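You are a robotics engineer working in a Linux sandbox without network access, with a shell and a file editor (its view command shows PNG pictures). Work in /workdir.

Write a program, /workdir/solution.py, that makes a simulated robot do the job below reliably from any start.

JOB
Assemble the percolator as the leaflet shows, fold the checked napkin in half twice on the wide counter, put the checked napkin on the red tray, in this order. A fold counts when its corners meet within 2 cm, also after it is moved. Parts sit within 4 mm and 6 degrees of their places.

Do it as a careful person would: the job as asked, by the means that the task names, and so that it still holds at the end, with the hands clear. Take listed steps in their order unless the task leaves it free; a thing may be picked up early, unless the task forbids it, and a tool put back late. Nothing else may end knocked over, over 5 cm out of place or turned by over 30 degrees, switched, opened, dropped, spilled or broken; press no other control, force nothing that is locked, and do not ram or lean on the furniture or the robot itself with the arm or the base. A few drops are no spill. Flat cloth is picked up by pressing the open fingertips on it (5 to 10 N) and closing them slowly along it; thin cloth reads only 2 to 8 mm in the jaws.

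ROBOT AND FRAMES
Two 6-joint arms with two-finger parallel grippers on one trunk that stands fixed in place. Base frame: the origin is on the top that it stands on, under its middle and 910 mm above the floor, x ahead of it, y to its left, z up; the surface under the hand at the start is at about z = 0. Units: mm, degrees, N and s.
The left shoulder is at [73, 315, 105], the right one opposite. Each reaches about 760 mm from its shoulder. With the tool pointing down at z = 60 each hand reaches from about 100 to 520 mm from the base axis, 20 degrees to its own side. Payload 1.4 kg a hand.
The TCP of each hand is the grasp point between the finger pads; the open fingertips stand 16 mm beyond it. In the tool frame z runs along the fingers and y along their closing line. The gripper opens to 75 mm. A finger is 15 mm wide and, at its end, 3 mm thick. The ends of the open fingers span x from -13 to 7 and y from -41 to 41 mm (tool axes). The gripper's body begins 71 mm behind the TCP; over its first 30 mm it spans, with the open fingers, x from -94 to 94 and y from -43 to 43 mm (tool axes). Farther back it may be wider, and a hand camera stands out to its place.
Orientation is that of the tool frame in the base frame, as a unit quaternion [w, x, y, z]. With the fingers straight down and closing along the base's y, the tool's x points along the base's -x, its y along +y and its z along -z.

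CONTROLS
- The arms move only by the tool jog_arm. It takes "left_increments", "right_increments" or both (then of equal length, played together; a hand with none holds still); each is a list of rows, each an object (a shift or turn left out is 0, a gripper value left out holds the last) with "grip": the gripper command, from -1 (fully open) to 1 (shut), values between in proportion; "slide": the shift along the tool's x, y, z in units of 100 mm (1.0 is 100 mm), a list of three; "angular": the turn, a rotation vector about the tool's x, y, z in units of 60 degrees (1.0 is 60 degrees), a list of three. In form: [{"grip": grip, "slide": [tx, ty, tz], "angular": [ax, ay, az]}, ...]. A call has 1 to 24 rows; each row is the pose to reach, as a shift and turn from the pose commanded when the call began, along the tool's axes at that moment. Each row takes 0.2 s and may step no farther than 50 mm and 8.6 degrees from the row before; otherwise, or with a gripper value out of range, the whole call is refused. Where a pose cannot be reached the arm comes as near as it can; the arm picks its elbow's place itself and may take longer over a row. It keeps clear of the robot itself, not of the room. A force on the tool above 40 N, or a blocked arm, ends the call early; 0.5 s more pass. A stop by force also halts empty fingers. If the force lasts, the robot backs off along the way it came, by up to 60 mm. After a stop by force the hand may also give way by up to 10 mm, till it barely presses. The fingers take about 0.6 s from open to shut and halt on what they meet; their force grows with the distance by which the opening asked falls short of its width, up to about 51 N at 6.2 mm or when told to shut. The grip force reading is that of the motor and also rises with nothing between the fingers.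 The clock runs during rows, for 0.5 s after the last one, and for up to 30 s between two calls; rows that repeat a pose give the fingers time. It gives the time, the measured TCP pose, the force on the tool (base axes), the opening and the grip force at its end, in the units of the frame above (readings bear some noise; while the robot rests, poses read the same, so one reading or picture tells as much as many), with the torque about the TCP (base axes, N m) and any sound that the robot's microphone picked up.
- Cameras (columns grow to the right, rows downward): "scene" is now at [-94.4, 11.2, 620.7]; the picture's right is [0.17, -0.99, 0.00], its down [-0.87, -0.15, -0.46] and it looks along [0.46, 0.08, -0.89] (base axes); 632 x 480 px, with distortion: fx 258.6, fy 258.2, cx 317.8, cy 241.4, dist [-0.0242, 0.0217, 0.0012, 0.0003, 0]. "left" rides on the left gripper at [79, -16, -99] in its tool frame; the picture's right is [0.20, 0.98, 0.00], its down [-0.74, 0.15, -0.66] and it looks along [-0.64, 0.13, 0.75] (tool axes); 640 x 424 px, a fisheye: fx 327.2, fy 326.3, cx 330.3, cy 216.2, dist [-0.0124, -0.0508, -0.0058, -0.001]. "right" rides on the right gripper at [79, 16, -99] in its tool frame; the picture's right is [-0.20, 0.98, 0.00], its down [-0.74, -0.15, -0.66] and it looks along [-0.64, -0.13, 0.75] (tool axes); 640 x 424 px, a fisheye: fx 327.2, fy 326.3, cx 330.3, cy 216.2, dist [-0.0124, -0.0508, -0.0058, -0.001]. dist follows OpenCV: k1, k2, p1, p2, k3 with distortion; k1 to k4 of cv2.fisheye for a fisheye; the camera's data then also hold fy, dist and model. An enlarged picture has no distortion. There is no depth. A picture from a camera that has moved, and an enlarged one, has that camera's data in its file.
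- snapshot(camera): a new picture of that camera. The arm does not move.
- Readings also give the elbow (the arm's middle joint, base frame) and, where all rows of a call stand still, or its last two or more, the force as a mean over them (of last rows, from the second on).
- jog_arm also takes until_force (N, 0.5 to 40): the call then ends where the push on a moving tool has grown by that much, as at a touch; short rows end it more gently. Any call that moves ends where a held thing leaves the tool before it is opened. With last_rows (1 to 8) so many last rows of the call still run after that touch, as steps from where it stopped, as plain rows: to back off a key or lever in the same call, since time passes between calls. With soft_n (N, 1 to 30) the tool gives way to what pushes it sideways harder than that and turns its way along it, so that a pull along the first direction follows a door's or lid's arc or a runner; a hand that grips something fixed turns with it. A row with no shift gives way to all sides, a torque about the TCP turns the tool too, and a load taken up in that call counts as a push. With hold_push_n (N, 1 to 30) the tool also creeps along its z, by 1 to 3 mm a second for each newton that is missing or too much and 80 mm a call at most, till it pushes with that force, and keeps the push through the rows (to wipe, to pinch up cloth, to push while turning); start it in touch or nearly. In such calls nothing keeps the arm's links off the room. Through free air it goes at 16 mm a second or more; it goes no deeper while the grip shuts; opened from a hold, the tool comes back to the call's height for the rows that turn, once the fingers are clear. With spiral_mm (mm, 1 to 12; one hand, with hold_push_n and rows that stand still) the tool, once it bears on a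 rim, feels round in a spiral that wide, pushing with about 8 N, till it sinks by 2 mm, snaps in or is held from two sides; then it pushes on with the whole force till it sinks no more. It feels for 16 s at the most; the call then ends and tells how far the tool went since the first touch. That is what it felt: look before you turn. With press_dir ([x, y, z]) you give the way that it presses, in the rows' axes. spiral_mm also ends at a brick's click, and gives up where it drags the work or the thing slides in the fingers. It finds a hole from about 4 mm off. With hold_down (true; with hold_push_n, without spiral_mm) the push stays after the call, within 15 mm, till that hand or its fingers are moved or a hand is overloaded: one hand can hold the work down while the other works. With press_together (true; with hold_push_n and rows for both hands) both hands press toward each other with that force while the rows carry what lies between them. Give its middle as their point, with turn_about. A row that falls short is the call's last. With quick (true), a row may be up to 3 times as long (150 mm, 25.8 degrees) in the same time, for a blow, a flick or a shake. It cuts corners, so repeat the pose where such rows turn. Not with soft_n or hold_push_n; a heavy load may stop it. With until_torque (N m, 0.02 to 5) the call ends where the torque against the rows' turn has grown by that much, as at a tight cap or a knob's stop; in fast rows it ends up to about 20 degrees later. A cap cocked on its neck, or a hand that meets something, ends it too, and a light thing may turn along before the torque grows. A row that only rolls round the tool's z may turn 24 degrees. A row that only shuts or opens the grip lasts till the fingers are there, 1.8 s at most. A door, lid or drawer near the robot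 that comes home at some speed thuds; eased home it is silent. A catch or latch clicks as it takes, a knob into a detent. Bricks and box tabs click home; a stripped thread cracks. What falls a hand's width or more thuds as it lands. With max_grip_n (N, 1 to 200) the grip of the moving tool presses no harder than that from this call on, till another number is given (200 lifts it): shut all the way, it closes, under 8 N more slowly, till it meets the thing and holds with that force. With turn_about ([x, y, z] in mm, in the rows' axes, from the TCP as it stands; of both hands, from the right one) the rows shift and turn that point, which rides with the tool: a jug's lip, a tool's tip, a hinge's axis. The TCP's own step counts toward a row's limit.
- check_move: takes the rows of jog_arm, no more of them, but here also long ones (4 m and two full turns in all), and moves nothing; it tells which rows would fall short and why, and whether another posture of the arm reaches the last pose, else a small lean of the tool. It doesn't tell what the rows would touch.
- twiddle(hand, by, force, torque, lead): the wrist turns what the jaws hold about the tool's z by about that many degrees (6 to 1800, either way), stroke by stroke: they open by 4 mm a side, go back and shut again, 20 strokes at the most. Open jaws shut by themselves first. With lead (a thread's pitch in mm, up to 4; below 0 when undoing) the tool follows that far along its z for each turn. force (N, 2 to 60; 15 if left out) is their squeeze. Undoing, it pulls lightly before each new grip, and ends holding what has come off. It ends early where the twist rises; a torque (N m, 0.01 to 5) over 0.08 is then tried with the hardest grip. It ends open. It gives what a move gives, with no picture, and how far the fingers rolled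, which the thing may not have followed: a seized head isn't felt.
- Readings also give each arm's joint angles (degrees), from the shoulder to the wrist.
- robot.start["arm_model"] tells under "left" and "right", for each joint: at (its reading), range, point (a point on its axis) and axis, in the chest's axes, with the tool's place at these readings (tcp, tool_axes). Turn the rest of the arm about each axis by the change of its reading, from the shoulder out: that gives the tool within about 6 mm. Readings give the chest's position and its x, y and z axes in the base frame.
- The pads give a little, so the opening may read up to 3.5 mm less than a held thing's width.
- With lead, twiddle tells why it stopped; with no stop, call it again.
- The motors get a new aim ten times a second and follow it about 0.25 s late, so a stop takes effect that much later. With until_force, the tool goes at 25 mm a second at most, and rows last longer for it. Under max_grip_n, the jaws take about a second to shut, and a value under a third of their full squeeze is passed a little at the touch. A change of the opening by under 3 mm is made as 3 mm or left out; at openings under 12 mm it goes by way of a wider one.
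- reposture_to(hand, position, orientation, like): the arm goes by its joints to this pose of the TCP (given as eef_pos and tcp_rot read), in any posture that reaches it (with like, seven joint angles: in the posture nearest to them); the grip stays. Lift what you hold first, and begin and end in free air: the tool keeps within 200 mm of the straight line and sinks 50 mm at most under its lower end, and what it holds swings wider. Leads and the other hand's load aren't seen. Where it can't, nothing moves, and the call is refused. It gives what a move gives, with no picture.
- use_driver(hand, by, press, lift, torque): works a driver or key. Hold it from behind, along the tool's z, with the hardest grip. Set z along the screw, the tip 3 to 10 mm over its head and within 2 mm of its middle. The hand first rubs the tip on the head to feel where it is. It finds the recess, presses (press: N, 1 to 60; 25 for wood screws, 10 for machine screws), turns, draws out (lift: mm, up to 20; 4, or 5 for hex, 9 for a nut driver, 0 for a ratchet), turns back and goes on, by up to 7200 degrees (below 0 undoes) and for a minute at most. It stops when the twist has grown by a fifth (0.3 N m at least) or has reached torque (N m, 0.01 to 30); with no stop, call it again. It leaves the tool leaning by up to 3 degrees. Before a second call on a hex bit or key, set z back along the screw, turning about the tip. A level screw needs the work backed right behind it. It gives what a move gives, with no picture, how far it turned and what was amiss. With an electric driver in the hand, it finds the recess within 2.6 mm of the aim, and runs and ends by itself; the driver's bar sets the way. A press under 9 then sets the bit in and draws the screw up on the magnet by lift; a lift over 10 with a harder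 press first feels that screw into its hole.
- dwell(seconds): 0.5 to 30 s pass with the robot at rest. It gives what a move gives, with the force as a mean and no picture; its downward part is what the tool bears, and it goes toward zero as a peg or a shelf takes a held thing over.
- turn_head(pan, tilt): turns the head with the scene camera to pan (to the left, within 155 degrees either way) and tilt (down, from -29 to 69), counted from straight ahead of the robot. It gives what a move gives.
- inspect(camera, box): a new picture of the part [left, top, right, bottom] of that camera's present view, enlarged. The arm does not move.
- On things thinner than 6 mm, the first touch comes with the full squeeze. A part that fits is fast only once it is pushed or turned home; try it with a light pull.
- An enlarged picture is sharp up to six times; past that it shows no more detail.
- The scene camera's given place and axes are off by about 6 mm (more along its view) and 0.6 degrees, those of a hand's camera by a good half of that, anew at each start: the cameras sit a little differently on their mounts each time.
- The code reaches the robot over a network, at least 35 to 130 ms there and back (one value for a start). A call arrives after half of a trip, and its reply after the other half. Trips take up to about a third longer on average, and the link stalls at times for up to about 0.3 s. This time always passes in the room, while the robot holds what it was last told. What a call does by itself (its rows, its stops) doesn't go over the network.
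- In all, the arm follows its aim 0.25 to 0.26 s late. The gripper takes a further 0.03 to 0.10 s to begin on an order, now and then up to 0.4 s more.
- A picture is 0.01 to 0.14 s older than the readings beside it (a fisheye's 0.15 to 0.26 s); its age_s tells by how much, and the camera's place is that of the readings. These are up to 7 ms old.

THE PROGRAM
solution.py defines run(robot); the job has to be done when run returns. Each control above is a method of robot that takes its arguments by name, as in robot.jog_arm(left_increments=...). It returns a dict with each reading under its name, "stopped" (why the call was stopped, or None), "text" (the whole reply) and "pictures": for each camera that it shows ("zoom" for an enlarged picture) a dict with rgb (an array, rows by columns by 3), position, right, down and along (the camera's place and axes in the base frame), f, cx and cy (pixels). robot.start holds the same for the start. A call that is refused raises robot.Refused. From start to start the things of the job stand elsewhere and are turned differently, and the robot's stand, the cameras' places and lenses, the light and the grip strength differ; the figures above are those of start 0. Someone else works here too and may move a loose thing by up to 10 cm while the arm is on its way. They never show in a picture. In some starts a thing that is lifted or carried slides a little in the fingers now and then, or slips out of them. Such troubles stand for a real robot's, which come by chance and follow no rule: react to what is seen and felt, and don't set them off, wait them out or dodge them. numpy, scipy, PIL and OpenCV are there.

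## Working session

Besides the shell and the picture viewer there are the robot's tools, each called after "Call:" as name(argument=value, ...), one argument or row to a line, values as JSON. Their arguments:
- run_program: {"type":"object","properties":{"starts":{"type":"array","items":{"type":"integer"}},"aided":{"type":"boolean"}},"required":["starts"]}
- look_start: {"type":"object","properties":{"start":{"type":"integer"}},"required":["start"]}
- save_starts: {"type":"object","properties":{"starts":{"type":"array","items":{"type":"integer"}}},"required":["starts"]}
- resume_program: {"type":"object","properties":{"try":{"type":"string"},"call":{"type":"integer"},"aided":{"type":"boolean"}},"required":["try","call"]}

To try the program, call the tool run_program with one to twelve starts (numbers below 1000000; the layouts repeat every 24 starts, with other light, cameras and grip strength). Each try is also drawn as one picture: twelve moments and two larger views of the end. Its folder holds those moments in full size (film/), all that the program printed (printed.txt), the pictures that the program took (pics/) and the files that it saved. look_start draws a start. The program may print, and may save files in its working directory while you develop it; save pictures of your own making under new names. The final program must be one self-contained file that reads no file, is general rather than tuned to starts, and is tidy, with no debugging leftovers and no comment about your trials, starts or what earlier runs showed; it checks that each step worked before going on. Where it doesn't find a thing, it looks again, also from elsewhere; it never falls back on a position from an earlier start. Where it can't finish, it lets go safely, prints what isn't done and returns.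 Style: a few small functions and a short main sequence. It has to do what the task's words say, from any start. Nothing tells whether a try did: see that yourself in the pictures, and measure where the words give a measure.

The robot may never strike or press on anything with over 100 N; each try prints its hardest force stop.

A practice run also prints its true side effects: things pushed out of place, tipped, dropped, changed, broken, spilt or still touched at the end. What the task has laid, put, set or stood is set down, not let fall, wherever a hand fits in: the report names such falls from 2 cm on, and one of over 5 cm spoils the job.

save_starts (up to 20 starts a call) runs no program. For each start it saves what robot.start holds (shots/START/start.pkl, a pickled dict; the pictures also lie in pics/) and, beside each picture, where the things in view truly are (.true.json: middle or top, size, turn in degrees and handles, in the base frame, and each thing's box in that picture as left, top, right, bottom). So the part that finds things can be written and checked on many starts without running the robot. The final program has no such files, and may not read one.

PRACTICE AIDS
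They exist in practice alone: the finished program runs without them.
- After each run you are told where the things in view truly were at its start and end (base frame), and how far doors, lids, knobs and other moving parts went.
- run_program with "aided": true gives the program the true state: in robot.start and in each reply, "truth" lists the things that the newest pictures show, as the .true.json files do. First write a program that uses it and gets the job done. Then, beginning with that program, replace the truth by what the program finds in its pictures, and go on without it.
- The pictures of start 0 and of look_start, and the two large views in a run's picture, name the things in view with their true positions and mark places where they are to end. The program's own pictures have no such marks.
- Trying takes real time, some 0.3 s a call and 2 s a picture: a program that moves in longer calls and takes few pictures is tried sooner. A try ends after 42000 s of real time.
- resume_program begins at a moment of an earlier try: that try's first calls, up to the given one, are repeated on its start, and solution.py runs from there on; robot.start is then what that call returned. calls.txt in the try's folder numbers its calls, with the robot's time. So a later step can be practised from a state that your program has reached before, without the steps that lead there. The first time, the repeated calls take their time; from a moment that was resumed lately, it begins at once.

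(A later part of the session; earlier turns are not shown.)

```bash
cd /workdir && cat dev/src/f_folding.py
```

```text
# ---------------------------------------------------------------- handling the napkin

PRESS, OPENING = 9, 60  # the force of the fingertips on the cloth, and the opening that a pinch begins with
LEVEL = -1  # the tilt at which both fingers bear about alike once they press
LANDING = 275  # x of the fingertips when they have laid a fold down
ON_CLOTH = lattice(range(-30, 26, 5), [LEVEL], [0])
IN_AIR = lattice(range(-30, 51, 5), range(-10, 61, 10), [0])
AT_CORNER = {'left': np.array([(25, 0, -15), (35, 0, -15), (25, 0, -3), (35, 0, -3)]), 'right': lattice((0, 10), [-10], [-5])}
BITE, SCRAPE = 54, 12  # the opening and the force with which a corner is scraped up
FLAP = {'right': 110, 'left': 134}  # the lengths from the second crease to the fingertips
INSET = {'right': 11, 'left': 135}  # the distances from the open long side to the fingertips
SIDE = 343  # of the open napkin
AMPLE = 22  # room for a hand


def slanted(arm, p, forward, lean, tilt, swing):
    """The pose with the tips at p that closes along `forward` turned by the swing, tilts that way and leans inward."""
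    yaw = heading(forward) + swing
    return tilted(tips_at(p, yaw - 90 * arm.sign, lean), towards(yaw), tilt)


def upper_side(T):
    """The way from the lower finger of a tilted hand to the upper one."""
    return T[:3, 1] * np.sign(T[2, 1])


def plan_hands(points, forward, wishes, stances, posts):
    """For both hands, the stances (lean, tilt, skew) nearest to the wished ones that leave them room; and that room."""
    rooms, bodies, costs = [], [], []
    for arm, p in points.items():
        room, body = zip(*(arm.clearance(slanted(arm, p, forward, *stance), posts) for stance in stances))
        rooms.append(np.array(room))
        bodies.append(np.array(body))
        costs.append(np.sum(((stances - wishes[arm]) / [20, 15, 12]) ** 2, 1) + 0.5 * np.maximum(15 - rooms[-1], 0))
    a, b = bodies[0][:, None, :, None], bodies[1][:, None]
    apart = np.min(norm(a[..., :3] - b[..., :3]) - a[..., 3] - b[..., 3], (2, 3)) - 40
    i, j = np.unravel_index(np.argmin(costs[0][:, None] + costs[1] + 0.5 * np.maximum(30 - apart, 0)), apart.shape)
    return dict(zip(points, stances[[i, j]])), min(rooms[0][i], rooms[1][j], apart[i, j])


def roomiest(arm, poses, posts):
    """The room that the hand has in the best of the poses, earlier ones preferred, and the index of that one."""
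    best = (-np.inf, 0)
    for i, T in enumerate(poses):
        if best[0] < AMPLE - i:
            best = max(best, (min(arm.clearance(T, posts)[0], AMPLE) - i, i))
    return best


def motion(centre, move, angle):
    """A level motion that turns things about the centre and shifts them."""
    return rigid(about_z(angle), centre + move) @ rigid(p=-centre)


def oblong_room(poses, half, posts):
    """The room between the posts and an oblong with these half sides at the poses (x, y, heading)."""
    room = np.inf
    for place, radius, _ in posts:
        d = (place[0] - poses[..., 0] + 1j * (place[1] - poses[..., 1])) * np.exp(-1j * np.radians(poses[..., 2]))
        dx, dy = np.abs(d.real) - half[0], np.abs(d.imag) - half[1]
        room = np.minimum(room, np.hypot(np.maximum(dx, 0), np.maximum(dy, 0)) + np.minimum(np.maximum(dx, dy), 0) - radius)
    return room


class Napkin:
    """Where the napkin lies, and the ways of sliding it."""

    def __init__(self, rig):
        self.rig = rig
        self.posts = self.seen = self.rim = self.corners = None

    def look(self, near=None):
        """Find the napkin, on the counter's right part or near a given place, and what stands round it."""
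        self.seen = overview(self.rig, COUNTER if near is None else plane(near - 200, near + 200, 1, 2))
        self.rim = silhouette(self.seen)
        self.corners = corners_of(self.rim)
        self.C = report(self)  # dbg

    @property
    def middle(self):
        return self.corners.mean(0)

    @property
    def forward(self):
        near_left, near_right, far_right, far_left = self.corners
        return unit(far_left - near_left + far_right - near_right)

    @property
    def sides(self):
        """The napkin's lengths away from the robot and across."""
        edges = norm(self.corners - np.roll(self.corners, 1, 0))
        return np.array([edges[::2].mean(), edges[1::2].mean()])

    @property
    def barriers(self):
        """The posts that the lying napkin can run into."""
        bases = [(arm.base + [0, y, 0], 50 - abs(y) / 4, 0) for arm in self.rig.arms for y in (-65, 0, 65)]
        return self.posts[:1] + self.posts[-3:] + bases

    def edge(self, p, way):
        """The point where the napkin ends, going that way from p."""
        offsets = self.rim - p
        reach = offsets[np.abs(offsets @ np.cross(way, UP)) < 25] @ way
        return p + way * np.median(reach[reach > 0])

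    def check(self, arms, sigma):
        if not all(calibrate(arm, self.seen, sigma) for arm in arms):
            raise Trouble('the napkin is not where it was seen')

    def approach(self, arm, p, yaws, motions, width):
        """Press the open fingers on the cloth at p, in the pose that leaves the hand most room during the motions."""
        rig, poses = self.rig, [tips_at(p, yaw, lean) for yaw in yaws for lean in (0, -15, 15, -30, 30)]
        rooms = [min(arm.clearance(M @ T, self.posts)[0] for M in [rigid(p=UP * 30), *motions]) for T in poses]
        best = np.argmax(np.minimum(rooms, 20) - [60 * T[2, 2] - 0.02 * arm.solve(T)[1] for T in poses])
        say('  approach', arm.side, p[:2], yaws[best // 5], best % 5, rooms[best])  # dbg
        if rooms[best] < -10:
            raise Trouble('there is no room for the hand')
        rig.go({arm: arm.swing(arm.raised(poses[best], 210))}, width=width)
        rig.go({arm: arm.raised(poses[best], 110)})
        self.check([arm], 3)
        rig.go({arm: arm.raised(poses[best], 55)}, step=25)
        rig.settle({arm: shift(poses[best], UP * 22)}, 2, step=25)
        rig.touch(arm, p[2] + 1, PRESS, 10)

    def slide(self, arm, p, motions, yaws=np.arange(0, 360, 15)):
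        """Press on the cloth at p and take it through the motions; its layers keep their places on each other."""
        self.approach(arm, p, yaws, [np.eye(4), *motions[::-3]], 75)
        arm.log = []  # dbg
        first = arm.pose
        for M in [*motions, motions[-1]]:
            self.rig.level([arm], PRESS)
            step = motion(arm.tip, (apply(M @ first, TIP) - arm.tip) * FLAT, np.degrees(gap(arm.pose, M @ first)[5]))
            self.rig.go({arm: step @ arm.pose}, 12, 5, hold_push_n=PRESS, press_dir=downward(arm), hold_down=True)
        say('  slid', (gap(first, arm.pose) * [1, 1, 1, 57, 57, 57])[[0, 1, 5]].round(), len(arm.log))  # dbg
        self.rig.go({arm: shift(arm.pose, UP * 45)}, step=15)
        self.rig.rise(arm, 200)

    def arrange(self, half, twist, hands, places, cost):
        """Slide the napkin to a place (x, y, heading) of low cost where each hand has room in one of its poses on it."""
        def worth(place):
            T = rigid(about_z(place[2]), place * FLAT)
            room = min(oblong_room(place, half, self.barriers) + 20, AMPLE)
            for arm, poses in hands.items():
                room = min(room, roomiest(arm, T @ poses, self.posts)[0]) if room > -20 else room
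            return room - cost(place)

        goal = max(places, key=worth)
        for margin in (8, 12, 16, 24, 32):
            length, width = self.sides
            now = at_height(self.middle, heading(self.forward) + 90 * (length < 0.75 * width))
            say('arr', *now.round().astype(int), round(worth(now)), '>', *goal.astype(int), round(worth(goal)))  # dbg
            if worth(now) > worth(goal) - margin:
                return
            change = goal - now + UP * twist * np.clip((goal - now)[2] / 3, -1, 1)
            motions = [motion(self.middle, step * FLAT, step[2]) for step in np.linspace(0, change, int(norm(change) / 11) + 3)[1:]]
            self.slide(self.rig.right, self.middle, motions, now[2] + (np.arange(0, 360, 30) if half[0] == half[1] else np.array([90, 270, 290])))
            self.look()
        raise Trouble('the napkin does not slide to where there is room')


class Folding:
    """Folds the napkin by pinching it up along its middle with both hands and laying it down doubled."""

    def __init__(self, napkin):
        self.rig, self.napkin = napkin.rig, napkin

    def grips(self):
        """The points near the middle of the left and right edge at which the hands pinch."""
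        napkin = self.napkin
        across = np.cross(UP, napkin.forward)
        return {arm: napkin.edge(napkin.middle, across * arm.sign) - across * arm.sign * 16 for arm in self.rig.arms}

    def route(self, grips, forward, stances, steps):
        """The hands' poses at each step (ahead, height, tilt) from the grip points, each planned from the one before."""
        paths = {arm: [] for arm in grips}
        for ahead, height, tilt in steps:
            points = {arm: p + forward * ahead + UP * height for arm, p in grips.items()}
            wishes = {arm: (stances[arm][0], tilt, 0) for arm in grips}
            stances, room = plan_hands(points, forward, wishes, IN_AIR, self.napkin.posts)
            if room < 8: say('  tight', ahead, height, *stances.values(), room)  # dbg
            for arm in grips:
                paths[arm].append(slanted(arm, points[arm], forward, *stances[arm]))
        return paths

    def descend(self, grips, stances, opening):
        """Bring the open hands just over the grip points, checking on the way that they see the napkin where it was."""
        rig, forward = self.rig, self.napkin.forward
        paths = self.route(grips, forward, stances, [(0, 80, 0), (0, 130, 0), (0, 240, 30)])
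        low = {arm: slanted(arm, grips[arm], forward, *stances[arm]) for arm in grips}
        rig.go({arm: arm.swing(path[2]) for arm, path in paths.items()}, width=75)
        rig.go({arm: path[1] for arm, path in paths.items()})
        for arm in grips:
            if not arm.mount.any():
                arm.find_mount()
        self.napkin.check(grips, 0.5)
        rig.go({arm: [paths[arm][0], shift(low[arm], UP * 30)] for arm in grips}, step=25, width=opening)
        self.napkin.check(grips, 0.5)
        rig.settle({arm: shift(T, UP * 10) for arm, T in low.items()}, 1.2, step=25)
        return low

    def pinch(self, opening, press_till):
        """Press the fingertips on the cloth, gather a ridge between them, and shut them on it."""
        rig, arms = self.rig, self.rig.arms
        for arm in arms:
            arm.log = []  # dbg
            rig.touch(arm, 0, PRESS, 8, hold_down=True)
        for width in range(opening - 12, max(press_till, 12) - 1, -12):
            rig.level(arms, PRESS)
            for arm in arms: arm.log.append(0)  # dbg
            rig.jog(dict.fromkeys(arms, [jog_row(np.eye(4), width + more) for more in (8, 4, 0, 0)]),
                    hold_push_n=PRESS, press_dir=downward(*arms), hold_down=True)
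        say('level', *[str(a.log).replace(',', '') for a in arms]); [close(a, 'o') for a in arms]  # dbg
        if press_till:
            for arm in arms:
                rig.push(arm, 1, 10)
        options = {} if press_till else dict(hold_push_n=PRESS, press_dir=downward(*arms))
        while not rig.jog(dict.fromkeys(arms, [jog_row(np.eye(4), 0)] * 3), **options):
            pass
        say('pinch', *[arm.width for arm in arms])  # dbg
        if min(arm.width for arm in arms) < 1:
            raise Trouble('the fingers catch no cloth')

    def touch_down(self):
        """Feel for the lying cloth, as the hands' heights are not known well where they lay it down."""
        for arm in self.rig.arms:
            self.rig.touch(arm, 3, 2, 6)

    def let_go(self, forward, stances):
        """Raise the upper fingers of the tilted hands off the cloth, and draw the lower ones out from under it."""
        rig = self.rig
        opened = {arm: shift(arm.pose, 18 * upper_side(arm.pose)) for arm in rig.arms}
        rig.go(opened, step=8, width=38)
        close(rig.right, 'e')  # dbg
        clear = {arm: apply(T, TIP) - 25 * unit(T[:3, 2] * FLAT) for arm, T in opened.items()}
        rig.go(self.route(clear, forward, stances, [(0, 10, 45), (-10, 30, 45), (25, 145, 45)]), step=15)

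    def landing(self):
        """The place between the pot and the microwave where a fold is laid down."""
        pot, (wall, radius, _) = self.napkin.posts[0][0], self.napkin.posts[-1]
        return np.array([LANDING, min((pot[1] - 44 + wall[1] + radius) / 2, -150), 0])

    def first_fold(self):
        """Pinch the napkin up along its middle till both halves hang, and lay it down doubled."""
        rig, napkin, hang = self.rig, self.napkin, SIDE / 2 - 10
        hands = {arm: [slanted(arm, [0, arm.sign * 155, 0], towards(0), lean, LEVEL, 0) for lean in (-25, -15, 0, 10, 20)] for arm in rig.arms}
        now = at_height(napkin.middle, heading(napkin.forward))
        napkin.arrange((175, 175), 14, hands, now + lattice(range(-120, 21, 20), range(-75, 46, 15), (0, -10, 10)),
                       lambda place: norm((place - now) * [0.06, 0.06, 0.5]))
        keep(rig)  # dbg
        grips, forward = self.grips(), napkin.forward
        stances, room = plan_hands(grips, forward, dict.fromkeys(grips, (0, LEVEL, 0)), ON_CLOTH, napkin.posts)
        say('stances', *stances.values(), room)  # dbg
        low = self.descend(grips, stances, 50)
        self.pinch(50, 26)
        apart = {arm: np.cross(UP, forward) * arm.sign * 4 for arm in grips}
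        grips = {arm: p + apart[arm] for arm, p in grips.items()}
        rig.go({arm: shift(T, UP * 55 + apart[arm]) for arm, T in low.items()}, step=15)
        rig.go(self.route(grips, forward, stances, [(0, 70, 0), (0, 110, 10), (0, hang + 20, 30)]), step=15)
        half = norm(np.subtract(*grips.values())) / 2
        ends = {arm: self.landing() + [0, arm.sign * half, 0] for arm in grips}
        steps = [(hang + 45, hang + 20, 40), (hang + 25, hang, 40), (hang - 20, hang - 20, 40), (hang - 60, hang - 52, 40), (10, 20, 45), (0, 13, 45)]
        paths = self.route(ends, towards(0), stances, steps)
        rig.go({arm: path[0] for arm, path in paths.items()}, step=15)
        rig.go({arm: path[1:] for arm, path in paths.items()}, step=15)
        self.touch_down()
        rig.settle({arm: path[-1] for arm, path in paths.items()}, 2.5, step=10)
        self.let_go(towards(0), stances)

    def second_fold(self):
        """Turn the doubled napkin lengthwise, take its far corners, draw it out a little, and lay them on the near ones."""
        rig, napkin, arms = self.rig, self.napkin, self.rig.arms[::-1]
        hands = {arm: [slanted(arm, [160, arm.sign * 75, 0], towards(0), *stance) for stance in AT_CORNER[arm.side]] for arm in arms}
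        napkin.arrange((175, 88), 5, hands, lattice((280, 295, 310), range(-260, -110, 10), (0, 8, 16, 24)),
                       lambda place: norm((place - self.landing() - [20, 25, 0]) * [0.3, 0.05, 0.4]))
        keep(rig)  # dbg
        loose, creased = (Corner(napkin, arm, corner) for arm, corner in zip(arms, napkin.corners[2:]))
        creased.approach()
        rig.go({rig.left: creased.pose(15, 55)}, width=55)
        loose.approach()
        loose.take()
        attempt(creased.take_hem, loose, tries=3)
        rel(napkin, 'held', rig.right.tip, rig.left.tip); keep(rig, 'held', napkin.corners, napkin.C, napkin.posts, FIRST)  # dbg
        self.turn_over()

    def turn_over(self):
        """Draw the napkin out by its taut hem, and lay that on the other end, which is watched as it shifts."""
        rig, napkin, arms = self.rig, self.napkin, self.rig.arms[::-1]
        forward, stances = napkin.forward, {rig.right: (30, 0, 0), rig.left: (15, 0, 0)}
        left = np.cross(UP, forward)
        grips = {arm: napkin.corners[2] + left * INSET[arm.side] + unit(forward + UP) * (FLAP[arm.side] - 122) for arm in arms}
        rig.go(self.route(grips, forward, stances, [(-45, 85, 15), (-10, 115, 30), (25, 125, 30)]), step=12)
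        end = napkin.middle - forward * 20
        rim = silhouette(layers(rig.scene(end[0] + np.array([-110, 110]), end[1] + np.array([-160, 160])), plane(end - 170, end + 170, 1, 1)))
        way = about_z(-140) @ forward
        lying = outermost(rim, way)
        track(napkin, lying)  # dbg

        def hover(angle):
            spoke = UP * np.sin(np.radians(angle)) - forward * np.cos(np.radians(angle))
            tips = {arm: lying + forward * 160 + left * INSET[arm.side] + spoke * FLAP[arm.side] + UP * (17 + 4 * arm.sign) for arm in arms}
            paths = self.route(tips, forward, stances, [(0, 0, 30 if angle > 30 else 40)])
            rig.settle({arm: path[0] for arm, path in paths.items()}, max(angle / 2, 2.5), step=12)

        for angle in (90, 62, 38, 18, 2, 7):
            hover(angle)
            if angle < 5:
                self.touch_down()
                rig.go({arm: shift(arm.pose, UP * 25) for arm in arms}, step=10)
            else:
                with suppress(Trouble):
                    lying = corner_seen(rig.right, lying, way, 20 + angle / 4)
            track(napkin, lying)  # dbg
        hover(0)
        rel(napkin, 'down', rig.right.tip); lengths(napkin, lying); keep(rig, 'down', forward, napkin.corners, napkin.C, napkin.posts, FIRST)  # dbg
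        self.let_go(forward, stances)


class Corner:
    """A far corner of the doubled napkin, and the hand that takes it."""

    def __init__(self, napkin, arm, place):
        self.rig, self.napkin, self.arm, self.place = napkin.rig, napkin, arm, place
        stances = AT_CORNER[arm.side]
        self.stance = stances[roomiest(arm, [slanted(arm, place, napkin.forward, *stance) for stance in stances], napkin.posts)[1]]
        if arm.sign > 0: say('stance', self.stance)  # dbg
        self.out, self.diagonal = (about_z(angle) @ napkin.forward for angle in (self.stance[2], 45 * arm.sign))

    def pose(self, distance, z):
        """The hand's pose at the height z, with the open outer finger that far beyond the corner."""
        p = self.place + self.out * (distance - BITE / 2) + np.cross(UP, self.out) * INSET['right']
        return self.arm.raised(slanted(self.arm, p, self.napkin.forward, *self.stance), z)

    @property
    def slope(self):
        """The tilt that the hand really has; it nears zero as the inner finger comes down on the cloth."""
        closing = self.arm.pose[:3, 1]
        return np.degrees(np.arcsin(closing[2] * np.sign(closing @ self.out)))

    def look(self):
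        self.place = corner_seen(self.arm, self.place, self.diagonal, 40)

    def approach(self):
        self.rig.go({self.arm: self.arm.swing(self.pose(15, 220))}, width=BITE)
        self.rig.go({self.arm: self.pose(15, 120)})
        calibrate(self.arm, self.napkin.seen, 2)
        self.locate()

    def locate(self):
        """Find the counter's height and the corner's place from close by."""
        rig, arm = self.rig, self.arm
        rig.go({arm: self.pose(15, 45)}, step=12, width=BITE)
        self.look()
        rig.settle({arm: self.pose(15, 18)}, 3, step=15)
        rig.touch(arm, 0, 4, 8)
        self.look()
        if rig.robot.truth and arm is rig.right: FIRST.setdefault('map', (self.place - nap(rig)[0][0]) * FLAT)  # dbg
        rig.go({arm: shift(arm.pose, UP * 25)}, step=10)

    def drag(self, steps):
        """Draw the pressing hand inward through the steps (distance, opening)."""
        arm = self.arm
        rows = [jog_row(inv(arm.pose) @ shift(arm.pose, -self.out * d), width) for d, width in steps]
        self.rig.jog({arm: rows}, hold_push_n=SCRAPE, press_dir=downward(arm), hold_down=True)

    def scrape(self):
        """Push the hem up into a ridge. The soft wrist, bent by the drag, keeps the outer finger on the counter."""
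        rig, arm = self.rig, self.arm
        rig.settle({arm: self.pose(6, 8)}, step=10)
        rig.push(arm, SCRAPE, 6, hold_down=True)
        start = arm.tip; self.log = []; note = lambda: self.log.append((round(10 * self.slope), round((start - arm.tip) @ self.out)))  # dbg
        for _ in range(15):
            before = self.slope
            self.drag([(d, None) for d in ((2, 4) if before > -5 else (3, 6, 9))])
            if self.slope < before + 0.4 or self.slope > -1:
                break
        note()  # dbg
        for _ in range(4):
            if arm.width > 6:
                self.drag(enumerate((*range(round(arm.width) - 4, 11, -4), 0), 1))
        rig.jaws(arm, 0, 0)
        note(); close(arm, 'b')  # dbg

    def is_held(self):
        """Lift the corner and look whether a layer has stayed behind."""
        rig, arm = self.rig, self.arm
        rig.go({arm: shift(arm.pose, UP * 35 + self.out * 10)}, step=10)
        rig.go({arm: self.pose(-35, 50)}, step=10)
        seen = layers(arm.look(), plane(self.place - 60, self.place + 60, 1, 1))
        behind = np.sum(seen.cloth & ((self.place - seen.grid) @ self.out < 35))
        say('scrape', str(self.log).replace(' ', ''), arm.width, behind, ints(in_tool(self.napkin))); close(arm, 'c')  # dbg
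        return arm.width > 0.5 and behind < 100

    def take(self):
        """Get hold of the corner with both its layers, and begin to turn it over like a page, which raises the hem."""
        rig, arm, forward = self.rig, self.arm, self.napkin.forward
        for _ in range(4):
            self.scrape()
            if self.is_held():
                return rig.settle({arm: slanted(arm, self.place - forward * 70 + np.cross(UP, forward) * 45 + UP * 95, forward, 35, 0, -15)}, 5, step=10)
            rig.go({arm: self.pose(-18, 8)}, step=8)
            self.locate()
        raise Trouble('the fingers do not catch the corner')

    def take_hem(self, held):
        """Take both layers of the hem by their faces, where it rises from this corner to the held one."""
        rig, arm, forward = self.rig, self.arm, self.napkin.forward
        seen = corner_seen(arm, self.place + UP * 5, about_z(60) @ forward, 60)
        hand(arm, 'a'); hand(rig.right, 'a'); rel(self.napkin, 'up', held.arm.tip, self.place, seen)  # dbg
        p = seen + 35 * unit(held.arm.tip - seen)
        T = slanted(arm, p, forward, *self.stance) @ rigid(p=(0, 0, 18))
        z = max(apply(T, TIP)[2], 8)
        rig.go({arm: arm.raised(shift(T, T[:3, 0] * 25), z + 55)}, step=20)
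        rig.settle({arm: arm.raised(T, z)}, step=10)
        close(arm, 'd')  # dbg
        rig.jaws(arm, 45, 30, 15, 0, 0)
        close(arm, 'd'); say('clamp', arm.width)  # dbg
        if arm.width < 0.5:
            rig.go({arm: self.pose(15, 55)}, width=55)
            raise Trouble('the fingers miss the hem')
```

```bash
cd /workdir && cat dev/src/a_geometry.py dev/src/b_robot.py
```

```text
"""Assemble the percolator, fold the checked napkin twice and lay it on the red tray."""
import os, pickle  # dbg
import re
from collections import namedtuple
from contextlib import suppress

import cv2
import numpy as np
from scipy.ndimage import grey_erosion, uniform_filter1d
from scipy.spatial.transform import Rotation

UP = np.array([0.0, 0.0, 1.0])
FLAT = np.array([1.0, 1.0, 0.0])


class Trouble(Exception):
    """A step went wrong in a way that may be worth another attempt."""


def attempt(step, *arguments, tries):
    """Do a step, beginning it anew after trouble."""
    for left in reversed(range(tries)):
        try:
            return step(*arguments)
        except Trouble as trouble:
            say('TROUBLE', step.__name__, trouble)  # dbg
            if not left:
                raise
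            print(f'Trying again: {trouble}')


QUIET = [0]  # dbg
def say(*a):  # dbg
    with np.printoptions(precision=1, suppress=True, linewidth=200), open('asm.txt' if QUIET[0] else 'out.txt', 'a') as f:  # dbg
        print(' '.join(' '.join(f'{x:.2f}' if isinstance(x, (float, np.floating)) else str(x) for x in a).split()), file=f)  # dbg
# ---------------------------------------------------------------- geometry

def rigid(R=np.eye(3), p=(0, 0, 0)):
    T = np.eye(4)
    T[:3, :3], T[:3, 3] = R, p
    return T


def inv(T):
    return rigid(T[:3, :3].T, -T[:3, :3].T @ T[:3, 3])


def apply(T, points):
    return np.asarray(points, float) @ T[:3, :3].T + T[:3, 3]


def rotvec(v):
    return Rotation.from_rotvec(v).as_matrix()


def turn_of(R):
    return Rotation.from_matrix(R).as_rotvec()


def about_z(degrees):
    return rotvec(UP * np.radians(degrees))


def norm(v):
    return np.linalg.norm(v, axis=-1)


def unit(v):
    return np.asarray(v, float) / np.linalg.norm(v)


def heading(v):
    return np.degrees(np.arctan2(v[1], v[0]))


def towards(degrees):
    return about_z(degrees)[:, 0]


def at_height(p, z):
    return np.array([p[0], p[1], z], float)


def shift(T, d):
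    return rigid(T[:3, :3], T[:3, 3] + d)


def gap(A, B):
    """Shift and turn (base axes) that lead from pose A to pose B."""
    return np.r_[B[:3, 3] - A[:3, 3], turn_of(B[:3, :3] @ A[:3, :3].T)]


def nudge(T, d):
    return rigid(rotvec(d[3:]) @ T[:3, :3], T[:3, 3] + d[:3])


def line(A, B, step):
    d = gap(A, B)
    n = int(norm(d[:3]) / step) + 1
    return [nudge(A, d * (i + 1) / n) for i in range(n)]


def crossing(rays):
    """The point nearest to the rays, each given by two points."""
    across = [np.eye(3) - np.outer(unit(b - a), unit(b - a)) for a, b in rays]
    return np.linalg.solve(sum(across), sum(P @ a for P, (a, _) in zip(across, rays)))


def circle(centre, radius, n=24):
    a = np.linspace(0, 2 * np.pi, n, endpoint=False)
    return np.asarray(centre, float) + radius * np.c_[np.cos(a), np.sin(a), 0 * a]


def lattice(*axes):
    return np.array(np.meshgrid(*axes, indexing='ij'), float).reshape(len(axes), -1).T


def plane(lo, hi, z, res):
    x, y = np.meshgrid(np.arange(lo[0], hi[0], res), np.arange(lo[1], hi[1], res), indexing='ij')
    return np.dstack([x, y, 0 * x + z])


TIP = np.array([-3.0, 0.0, 16.0])  # between the fingertips, in the tool frame


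def tips_at(p, yaw, lean=0):
    """Tool pose with the fingertips at p, pointing down but leaning towards yaw."""
    R = Rotation.from_euler('ZY', [yaw, 180 - lean], degrees=True).as_matrix()
    return rigid(R, np.asarray(p, float) - R @ TIP)


def tilted(T, way, degrees):
    """The tool pose T, turned about its fingertips so that it points more that way."""
    R = rotvec(np.cross(way, UP) * np.radians(degrees)) @ T[:3, :3]
    return rigid(R, apply(T, TIP) - R @ TIP)


# ---------------------------------------------------------------- pictures

def sample(image, uv):
    """The image's values at the pixels uv; NaN outside it."""
    uv = np.asarray(uv, np.float32)
    return cv2.remap(image, uv[..., 0], uv[..., 1], cv2.INTER_LINEAR,
                     borderMode=cv2.BORDER_CONSTANT, borderValue=(np.nan,) * 4)


def blur(image, sigma):
    return cv2.GaussianBlur(image.astype(np.float32), (0, 0), sigma)


class View:
    """A picture with its camera, and a mask of what is hidden by the hand or its load."""

    def __init__(self, picture):
        self.rgb = picture['rgb'].astype(np.float32)
        self.hidden = np.zeros(self.rgb.shape[:2], np.uint8)
        self.f = np.array([picture['f'], picture.get('fy', picture['f'])])
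        self.centre = np.array([picture['cx'], picture['cy']])
        self.model, self.k = picture.get('model'), picture.get('dist')
        axes = np.array([picture['right'], picture['down'], picture['along']]).T
        self.pose = rigid(Rotation.from_matrix(axes).as_matrix(), picture['position'])

    @property
    def eye(self):
        return self.pose[:3, 3]

    def pixels(self, points):
        c, k = (np.asarray(points, float) - self.eye) @ self.pose[:3, :3], self.k
        if self.model == 'fisheye':
            r = np.hypot(c[..., 0], c[..., 1]) + 1e-9
            t = np.arctan2(r, c[..., 2])
            xy = c[..., :2] * (t * np.polyval([*k[::-1], 1], np.minimum(t, 1.3) ** 2) / r)[..., None]
        else:
            xy = c[..., :2] / np.maximum(c[..., 2:], 1e-3)
            if self.model == 'radial':
                r2 = np.sum(xy * xy, -1, keepdims=True)
                p = np.array([k[3], k[2]])
                xy = xy * (np.polyval([k[4], k[1], k[0], 1], r2) + 2 * (xy @ p)[..., None]) + p * r2
        return xy * self.f + self.centre

    def box(self, points):
        """The part of the picture that holds these points."""
        uv, size = self.pixels(points), np.array(self.rgb.shape[1::-1])
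        lo = np.clip(uv.min(0), 0, size - 60)
        return [int(u) for u in (*lo, *np.clip(uv.max(0), lo + 60, size))]

    def hide(self, points):
        hull = cv2.convexHull(np.clip(self.pixels(points), -3000, 3000).astype(np.int32))
        cv2.fillConvexPoly(self.hidden, hull, 1)

    def top_down(self, grid):
        """The colours at the points of a level grid; NaN where they aren't seen."""
        image = sample(np.where(self.hidden[..., None] > 0, np.float32('nan'), self.rgb), self.pixels(grid))
        d = grid - self.eye
        image[(-d[..., 2] < 0.25 * norm(d)) | (d @ self.pose[:3, 2] < 0.45 * norm(d))] = np.nan
        return image


# ---------------------------------------------------------------- the robot

JOINTS = [0, 1, 3, 4, 5, 6]  # the joints that move
DRIFT = np.diag(np.r_[np.full(6, np.radians(0.15)), 2, 2, 2] ** 2)
FINGER = np.array([(x, y, z) for z, xs, ys in ((17.5, (7, -9), (-1, 3.5)), (-45, (8, -60), (-1.5, 20)))
                   for x in xs for y in ys])
FINGER_OUTLINES = [  # (y, z) of the open fingers' edges as the left camera sees them against the tool's plane x = 0
    np.array([(-53.9, -23.2), (-46.9, -4.7), (-44.4, 10.3), (-42.4, 23.3), (-40.9, 24.1),
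              (-39.4, 23.3), (-36.7, 10.3), (-34.9, -4.7), (-33.7, -23.2)]),
    np.array([(27, -23.2), (30.7, -4.7), (35, 11.5), (41, 22.8), (43.2, 24.8),
              (44.7, 23.5), (46.7, 11.5), (49.7, -4.7), (57, -21.2)])]
HAND_BALLS = np.array([(-15, 22, -25, 24), (-15, -22, -25, 24), (-25, 30, -85, 30), (-25, -30, -85, 30),
                       (-44, 0, -125, 42), (30, 0, -120, 15), (80, 0, -114, 32)], float)


def read_pose(reply, side):
    w, x, y, z = reply[side + '_tcp_rot']
    return rigid(Rotation.from_quat([x, y, z, w]).as_matrix(), reply[side + '_eef_pos'])


class Arm:
    """One arm. Its true pose is the read one with joint offsets and a shift that are learnt from pictures."""

    def __init__(self, rig, side):
        start = rig.robot.start
        model, chest = start['arm_model'][side], np.array(start['chest position'])
        self.rig, self.side, self.sign = rig, side, 1 if side == 'left' else -1
        self.zero, self.limits = np.radians(model['at'])[JOINTS], np.radians(model['range'])[JOINTS]
        self.points = np.array(model['point'])[JOINTS] + chest
        self.axes = np.array([unit(model['axis'][j]) for j in JOINTS])
        self.tool = rigid(Rotation.from_matrix(np.array(model['tool_axes']).T).as_matrix(), model['tcp'] + chest)
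        self.base = self.points[0] * FLAT
        self.log = []  # dbg
        self.lens = View(start['pictures'][side])
        self.camera = inv(read_pose(start, side)) @ self.lens.pose
        self.offsets, self.bias, self.mount = np.zeros(6), np.zeros(3), np.zeros(3)
        self.cov = np.diag(np.r_[np.radians([1.5, 2, 2, 4, 3, 4]), 8, 8, 3] ** 2)

    def chain(self, q):
        """The tool's pose, its Jacobian and the joints' places at the angles q."""
        T, axes, points = np.eye(4), [], []
        for axis, point, angle in zip(self.axes, self.points, q - self.zero):
            axes.append(T[:3, :3] @ axis)
            points.append(apply(T, point))
            R = rotvec(axis * angle)
            T = T @ rigid(R, point - R @ point)
        T = T @ self.tool
        return T, np.c_[np.cross(axes, T[:3, 3] - points), axes].T, np.array(points)

    def invert(self, T, q):
        weight = np.array([1, 1, 1, 200, 200, 200])
        for _ in range(40):
            now, J, _ = self.chain(q)
            e, J = gap(now, T) * weight, J * weight[:, None]
            if np.abs(e).max() < 0.05:
                break
            dq = np.linalg.solve(J.T @ J + 25 * np.eye(6), J.T @ e)
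            q = q + dq * min(1, 0.4 / np.abs(dq).max())
        return q, np.abs(e).max() < 0.5

    def solve(self, T):
        """The joint readings for the true pose T, and the degrees they have to spare."""
        q, found = self.invert(shift(T, -self.bias), np.radians([self.bearing(T[:3, 3]), 25, 80, 70, 90, 0]))
        q = q - self.offsets
        return q, np.degrees(min(*(q - self.limits[:, 0]), *(self.limits[:, 1] - q))) if found else -99

    def update(self, reply):
        self.read, self.width = read_pose(reply, self.side), reply[self.side + '_width']
        self.moment = np.array(reply[self.side + '_moment'])
        self.q = self.invert(self.read, np.radians(reply[self.side + '_joint angles'])[JOINTS])[0]

    @property
    def pose(self):
        return shift(self.chain(self.q + self.offsets)[0], self.bias)

    @property
    def tip(self):
        return apply(self.pose, TIP)

    def bearing(self, p):
        return heading(p - self.base)

    def raised(self, T, z):
        """The pose T with its tips at the height z, leaning outward by as much more as the joints need."""
        p = at_height(apply(T, TIP), z)
        for angle in np.arange(0, 90, 2):
            pose = tilted(shift(T, p - apply(T, TIP)), towards(self.bearing(p)), angle)
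            if self.solve(pose)[1] > 3:
                return pose
        raise Trouble(f'the {self.side} hand cannot reach {np.round(p)}')

    def swing(self, goal):
        """A path to the goal that curves round the arm's base."""
        ends = [(self.bearing(T[:3, 3]), norm((T[:3, 3] - self.base)[:2]), T[2, 3]) for T in (self.pose, goal)]
        first, last = (about_z(-end[0]) @ T[:3, :3] for end, T in zip(ends, (self.pose, goal)))
        turn = turn_of(last @ first.T)
        return [rigid(about_z(a) @ rotvec(turn * i / 4) @ first, self.base + r * towards(a) + UP * z)
                for i, (a, r, z) in enumerate(np.linspace(*ends, 5))][1:]

    def clearance(self, T, posts=()):
        """The room (mm) between the hand at T and its own arm or the posts (place, radius, top), and the hand as balls."""
        q, spare = self.solve(T)
        shoulder, elbow, *wrist = self.chain(q)[2][1:5]
        balls, radii = np.vstack([apply(T, HAND_BALLS[:, :3]), wrist]), np.r_[HAND_BALLS[:, 3], 45, 42]
        link = elbow - shoulder
        along = np.clip((balls - shoulder) @ link / (link @ link), 0, 1)
        room = [norm(balls - shoulder - along[:, None] * link) - 36, np.r_[999, 999, balls[2:, 2]]]
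        for place, radius, top in (*posts, (self.base, 58, 150)):
            room.append(np.hypot(np.maximum(norm((balls - place)[:, :2]) - radius, 0), np.maximum(balls[:, 2] - top, 0)))
        return min(np.min(room - radii), 3 * spare) if spare > 2 else spare - 100, np.c_[balls, radii]

    def sensitivity(self, p):
        """How the place and turn of the hand at the point p depend on the offsets and the shift."""
        T, J, _ = self.chain(self.q + self.offsets)
        J[:3] += np.cross(J[3:].T, p - T[:3, 3]).T
        return np.c_[J, np.eye(6, 3)]

    def learn(self, p, error, sigma):
        """Kalman update with the seen error of the hand's place and turn at the point p."""
        H, cov = self.sensitivity(p), self.cov + DRIFT
        gain = cov @ H.T @ np.linalg.inv(H @ cov @ H.T + np.diag(sigma) ** 2)
        step = gain @ error
        self.offsets, self.bias, self.cov = self.offsets + step[:6], self.bias + step[6:], cov - gain @ H @ cov

    def learn_height(self, p, z, sigma):
        self.learn(p, [0, 0, z - p[2], 0, 0, 0], [99, 99, sigma, 1, 1, 1])

    def look(self, points=None):
        """A picture of the hand's camera, enlarged on the points if there are any."""
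        robot = self.rig.robot
        self.lens.pose = self.pose @ shift(self.camera, self.mount)
        if points is None:
            view = View(robot.snapshot(camera=self.side)['pictures'][self.side])
        else:
            view = View(robot.inspect(camera=self.side, box=self.lens.box(points))['pictures']['zoom'])
        view.pose = self.pose @ shift(inv(self.read) @ view.pose, self.mount)
        for sign in (-1, 1):
            view.hide(apply(self.pose, (FINGER + [0, self.width / 2, 0]) * [1, sign, 1]))
        return view

    def find_mount(self):
        """Work out where the camera sits from where it shows the fully open fingers."""
        view, mirror = self.look(), np.array([1, self.sign, 1])
        grid = np.roll(plane((-75, -45), (75, 40), 0, 0.25), 1, -1) * mirror
        image = np.sqrt(np.nan_to_num(sample(view.rgb, view.pixels(apply(self.pose, grid)))))
        gy, gz = np.gradient(cv2.GaussianBlur(image, (0, 0), 1.5), axis=(0, 1))
        eye, rows, values = apply(inv(self.pose), view.eye), [], []
        for outline in FINGER_OUTLINES:
            score = 0
            for a, b in zip(outline, outline[1:]):
                t = unit(b - a)
                edge = np.sqrt(norm(gy * t[1] - gz * t[0])) - 0.5 * np.sqrt(norm(gy * t[0] + gz * t[1]))
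                for i, j in np.round((np.linspace(a, b, 10)[1:-1] + [75, 45]) * 4).astype(int):
                    score = score + edge[i - 48:i + 49, j - 48:j + 49]
            seen = np.array(np.unravel_index(cv2.GaussianBlur(score, (0, 0), 1).argmax(), score.shape)) / 4 - 12
            ray = unit(np.r_[0, outline[4] + seen] * mirror - eye)
            rows.append(np.eye(3) - np.outer(ray, ray))
            values.append(rows[-1] @ (np.r_[0, outline[4]] * mirror - eye))
        A, b = np.vstack(rows), np.concatenate(values)
        move = np.linalg.solve(A.T @ A + 0.0025 * np.eye(3), A.T @ b)
        say('mount', self.side, move, np.abs(A @ move - b).max())  # dbg
        if np.abs(A @ move - b).max() > 0.8:
            return False
        self.mount = self.mount + move
        return True


class Rig:
    """Both arms and the scene camera."""

    def __init__(self, robot):
        self.robot, self.clicked, self.on_cloth = robot, False, False
        self.arms = self.left, self.right = Arm(self, 'left'), Arm(self, 'right')
        self.lens = View(robot.start['pictures']['scene'])
        for arm in self.arms:
            arm.update(robot.start)

    def jog(self, rows, **options):
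        """Play the rows, and tell whether all of them ran. Cloth that springs off the pads merely ends the call."""
        try:
            reply = self.robot.jog_arm(**{arm.side + '_increments': r for arm, r in rows.items()}, **options)
        except self.robot.Refused as refusal:
            say('REFUSED', str(refusal)[:200])  # dbg
            raise Trouble(str(refusal))
        for arm in self.arms:
            arm.update(reply)
        self.clicked |= bool(re.search('^heard.*(snap|click)', reply['text'], re.MULTILINE))
        notes = [l[:230] for l in reply['text'].split('\n') if 'reach' in l or 'leant' in l or l.startswith('heard')]  # dbg
        if reply['stopped'] or notes: say('NOTE', str(reply['stopped'])[:130], notes)  # dbg
        if reply['stopped'] and not (self.on_cloth and 'left the tool' in reply['stopped']):
            raise Trouble(reply['stopped'])
        return not reply['stopped']

    def go(self, paths, step=40, turn=8, width=None, **options):
        """Lead the arms together through their true poses, by at most `step` mm and `turn` degrees a row."""
        arms = list(paths)
        origin = now = [arm.read for arm in arms]
        rows, stages = [], list(zip(*(path if isinstance(path, list) else [path] for path in paths.values())))
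        for goals in stages:
            gaps = np.array([gap(T, arm.chain(arm.solve(goal)[0])[0]) for arm, T, goal in zip(arms, now, goals)])
            n = int(max(*norm(gaps[:, :3]) / step, *np.degrees(norm(gaps[:, 3:])) / turn)) + 1
            rows += [[nudge(T, d * (i + 1) / n) for T, d in zip(now, gaps)] for i in range(n)]
            now = rows[-1]
        while rows:
            batch = {arm: [jog_row(inv(origin[k]) @ row[k], width) for row in rows[:24]] for k, arm in enumerate(arms)}
            if self.jog(batch, **options):
                origin, rows = rows[:24][-1], rows[24:]
            else:
                passed = np.argmin([norm(gap(arms[0].pose, goals[0])) for goals in stages])
                return self.go(dict(zip(arms, map(list, zip(*stages[passed:])))), step, turn, width, **options)

    def settle(self, goals, tolerance=1.5, **options):
        """Go to the goals, and make up for what the soft joints fall short by."""
        self.go(goals, **options)
        for _ in range(2):
            short = {arm: T for arm, T in goals.items()
                     if norm(gap(arm.pose, T) * [1, 1, 1, 100, 100, 100]) > tolerance}
            if short:
                self.go(short)

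    def jaws(self, arm, *widths):
        self.jog({arm: [jog_row(np.eye(4), width) for width in widths]})

    def push(self, arm, force, rows, **options):
        """Press straight down with that force for so many rows."""
        self.jog({arm: [jog_row(np.eye(4), None)] * rows}, hold_push_n=force, press_dir=downward(arm), **options)

    def level(self, arms, force):
        """Rock the open, pressing hands till the fingertips of each bear about alike."""
        for arm in list(arms) * 8:
            axis = unit(np.cross(arm.pose[:3, 1], UP))
            excess = arm.moment @ axis / max(force * arm.width / 2000, 0.2)
            if abs(excess) > 0.4:
                arm.log.append(round(100 * arm.moment @ axis))  # dbg
                goal = tilted(arm.pose, np.cross(UP, axis), np.clip(excess * abs(excess), -0.6, 0.6))
                self.jog({arm: [jog_row(inv(arm.pose) @ goal, None)] * 2},
                         hold_push_n=force, press_dir=downward(arm), hold_down=True)

    def touch(self, arm, z, force=3, rows=5, **options):
        """Lower the fingertips on to a surface at the height z, and learn the hand's height from it."""
        self.push(arm, force, rows, **options)
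        corners = apply(arm.pose, lattice((-8, 6), (-arm.width / 2, arm.width / 2), [16]))
        say('  touch', arm.side, corners[:, 2].min() - z)  # dbg
        arm.learn_height(corners[corners[:, 2].argmin()], z, 0.3)

    def rise(self, arm, z):
        """Take the hand straight up to the height z, leaning it as far as that needs."""
        if arm.tip[2] < z:
            self.go({arm: [arm.raised(arm.pose, h) for h in np.linspace(arm.tip[2], z, 4)[1:]]}, step=25)

    def park(self):
        """Hold the hands high, out of the scene camera's way."""
        goals = {arm: tips_at(arm.base + [280, 0, 375], 0, 70) for arm in self.arms}
        self.go({arm: arm.swing(T) for arm, T in goals.items() if norm(gap(arm.pose, T)[:3]) > 30}, step=45)

    def scene(self, xs, ys, zs=(0,)):
        """An enlarged picture of the scene camera that holds this region."""
        return View(self.robot.inspect(camera='scene', box=self.lens.box(lattice(xs, ys, zs)))['pictures']['zoom'])


def downward(*arms):
    """The way down in the tools' axes."""
    return unit(-sum(arm.pose[2, :3] for arm in arms)).tolist()


def jog_row(T, width):
    row = {'slide': (T[:3, 3] / 100).tolist(), 'angular': (np.degrees(turn_of(T[:3, :3])) / 60).tolist()}
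    if width is not None:
        row['grip'] = float(1 - 2 * width / 75)
    return row
```

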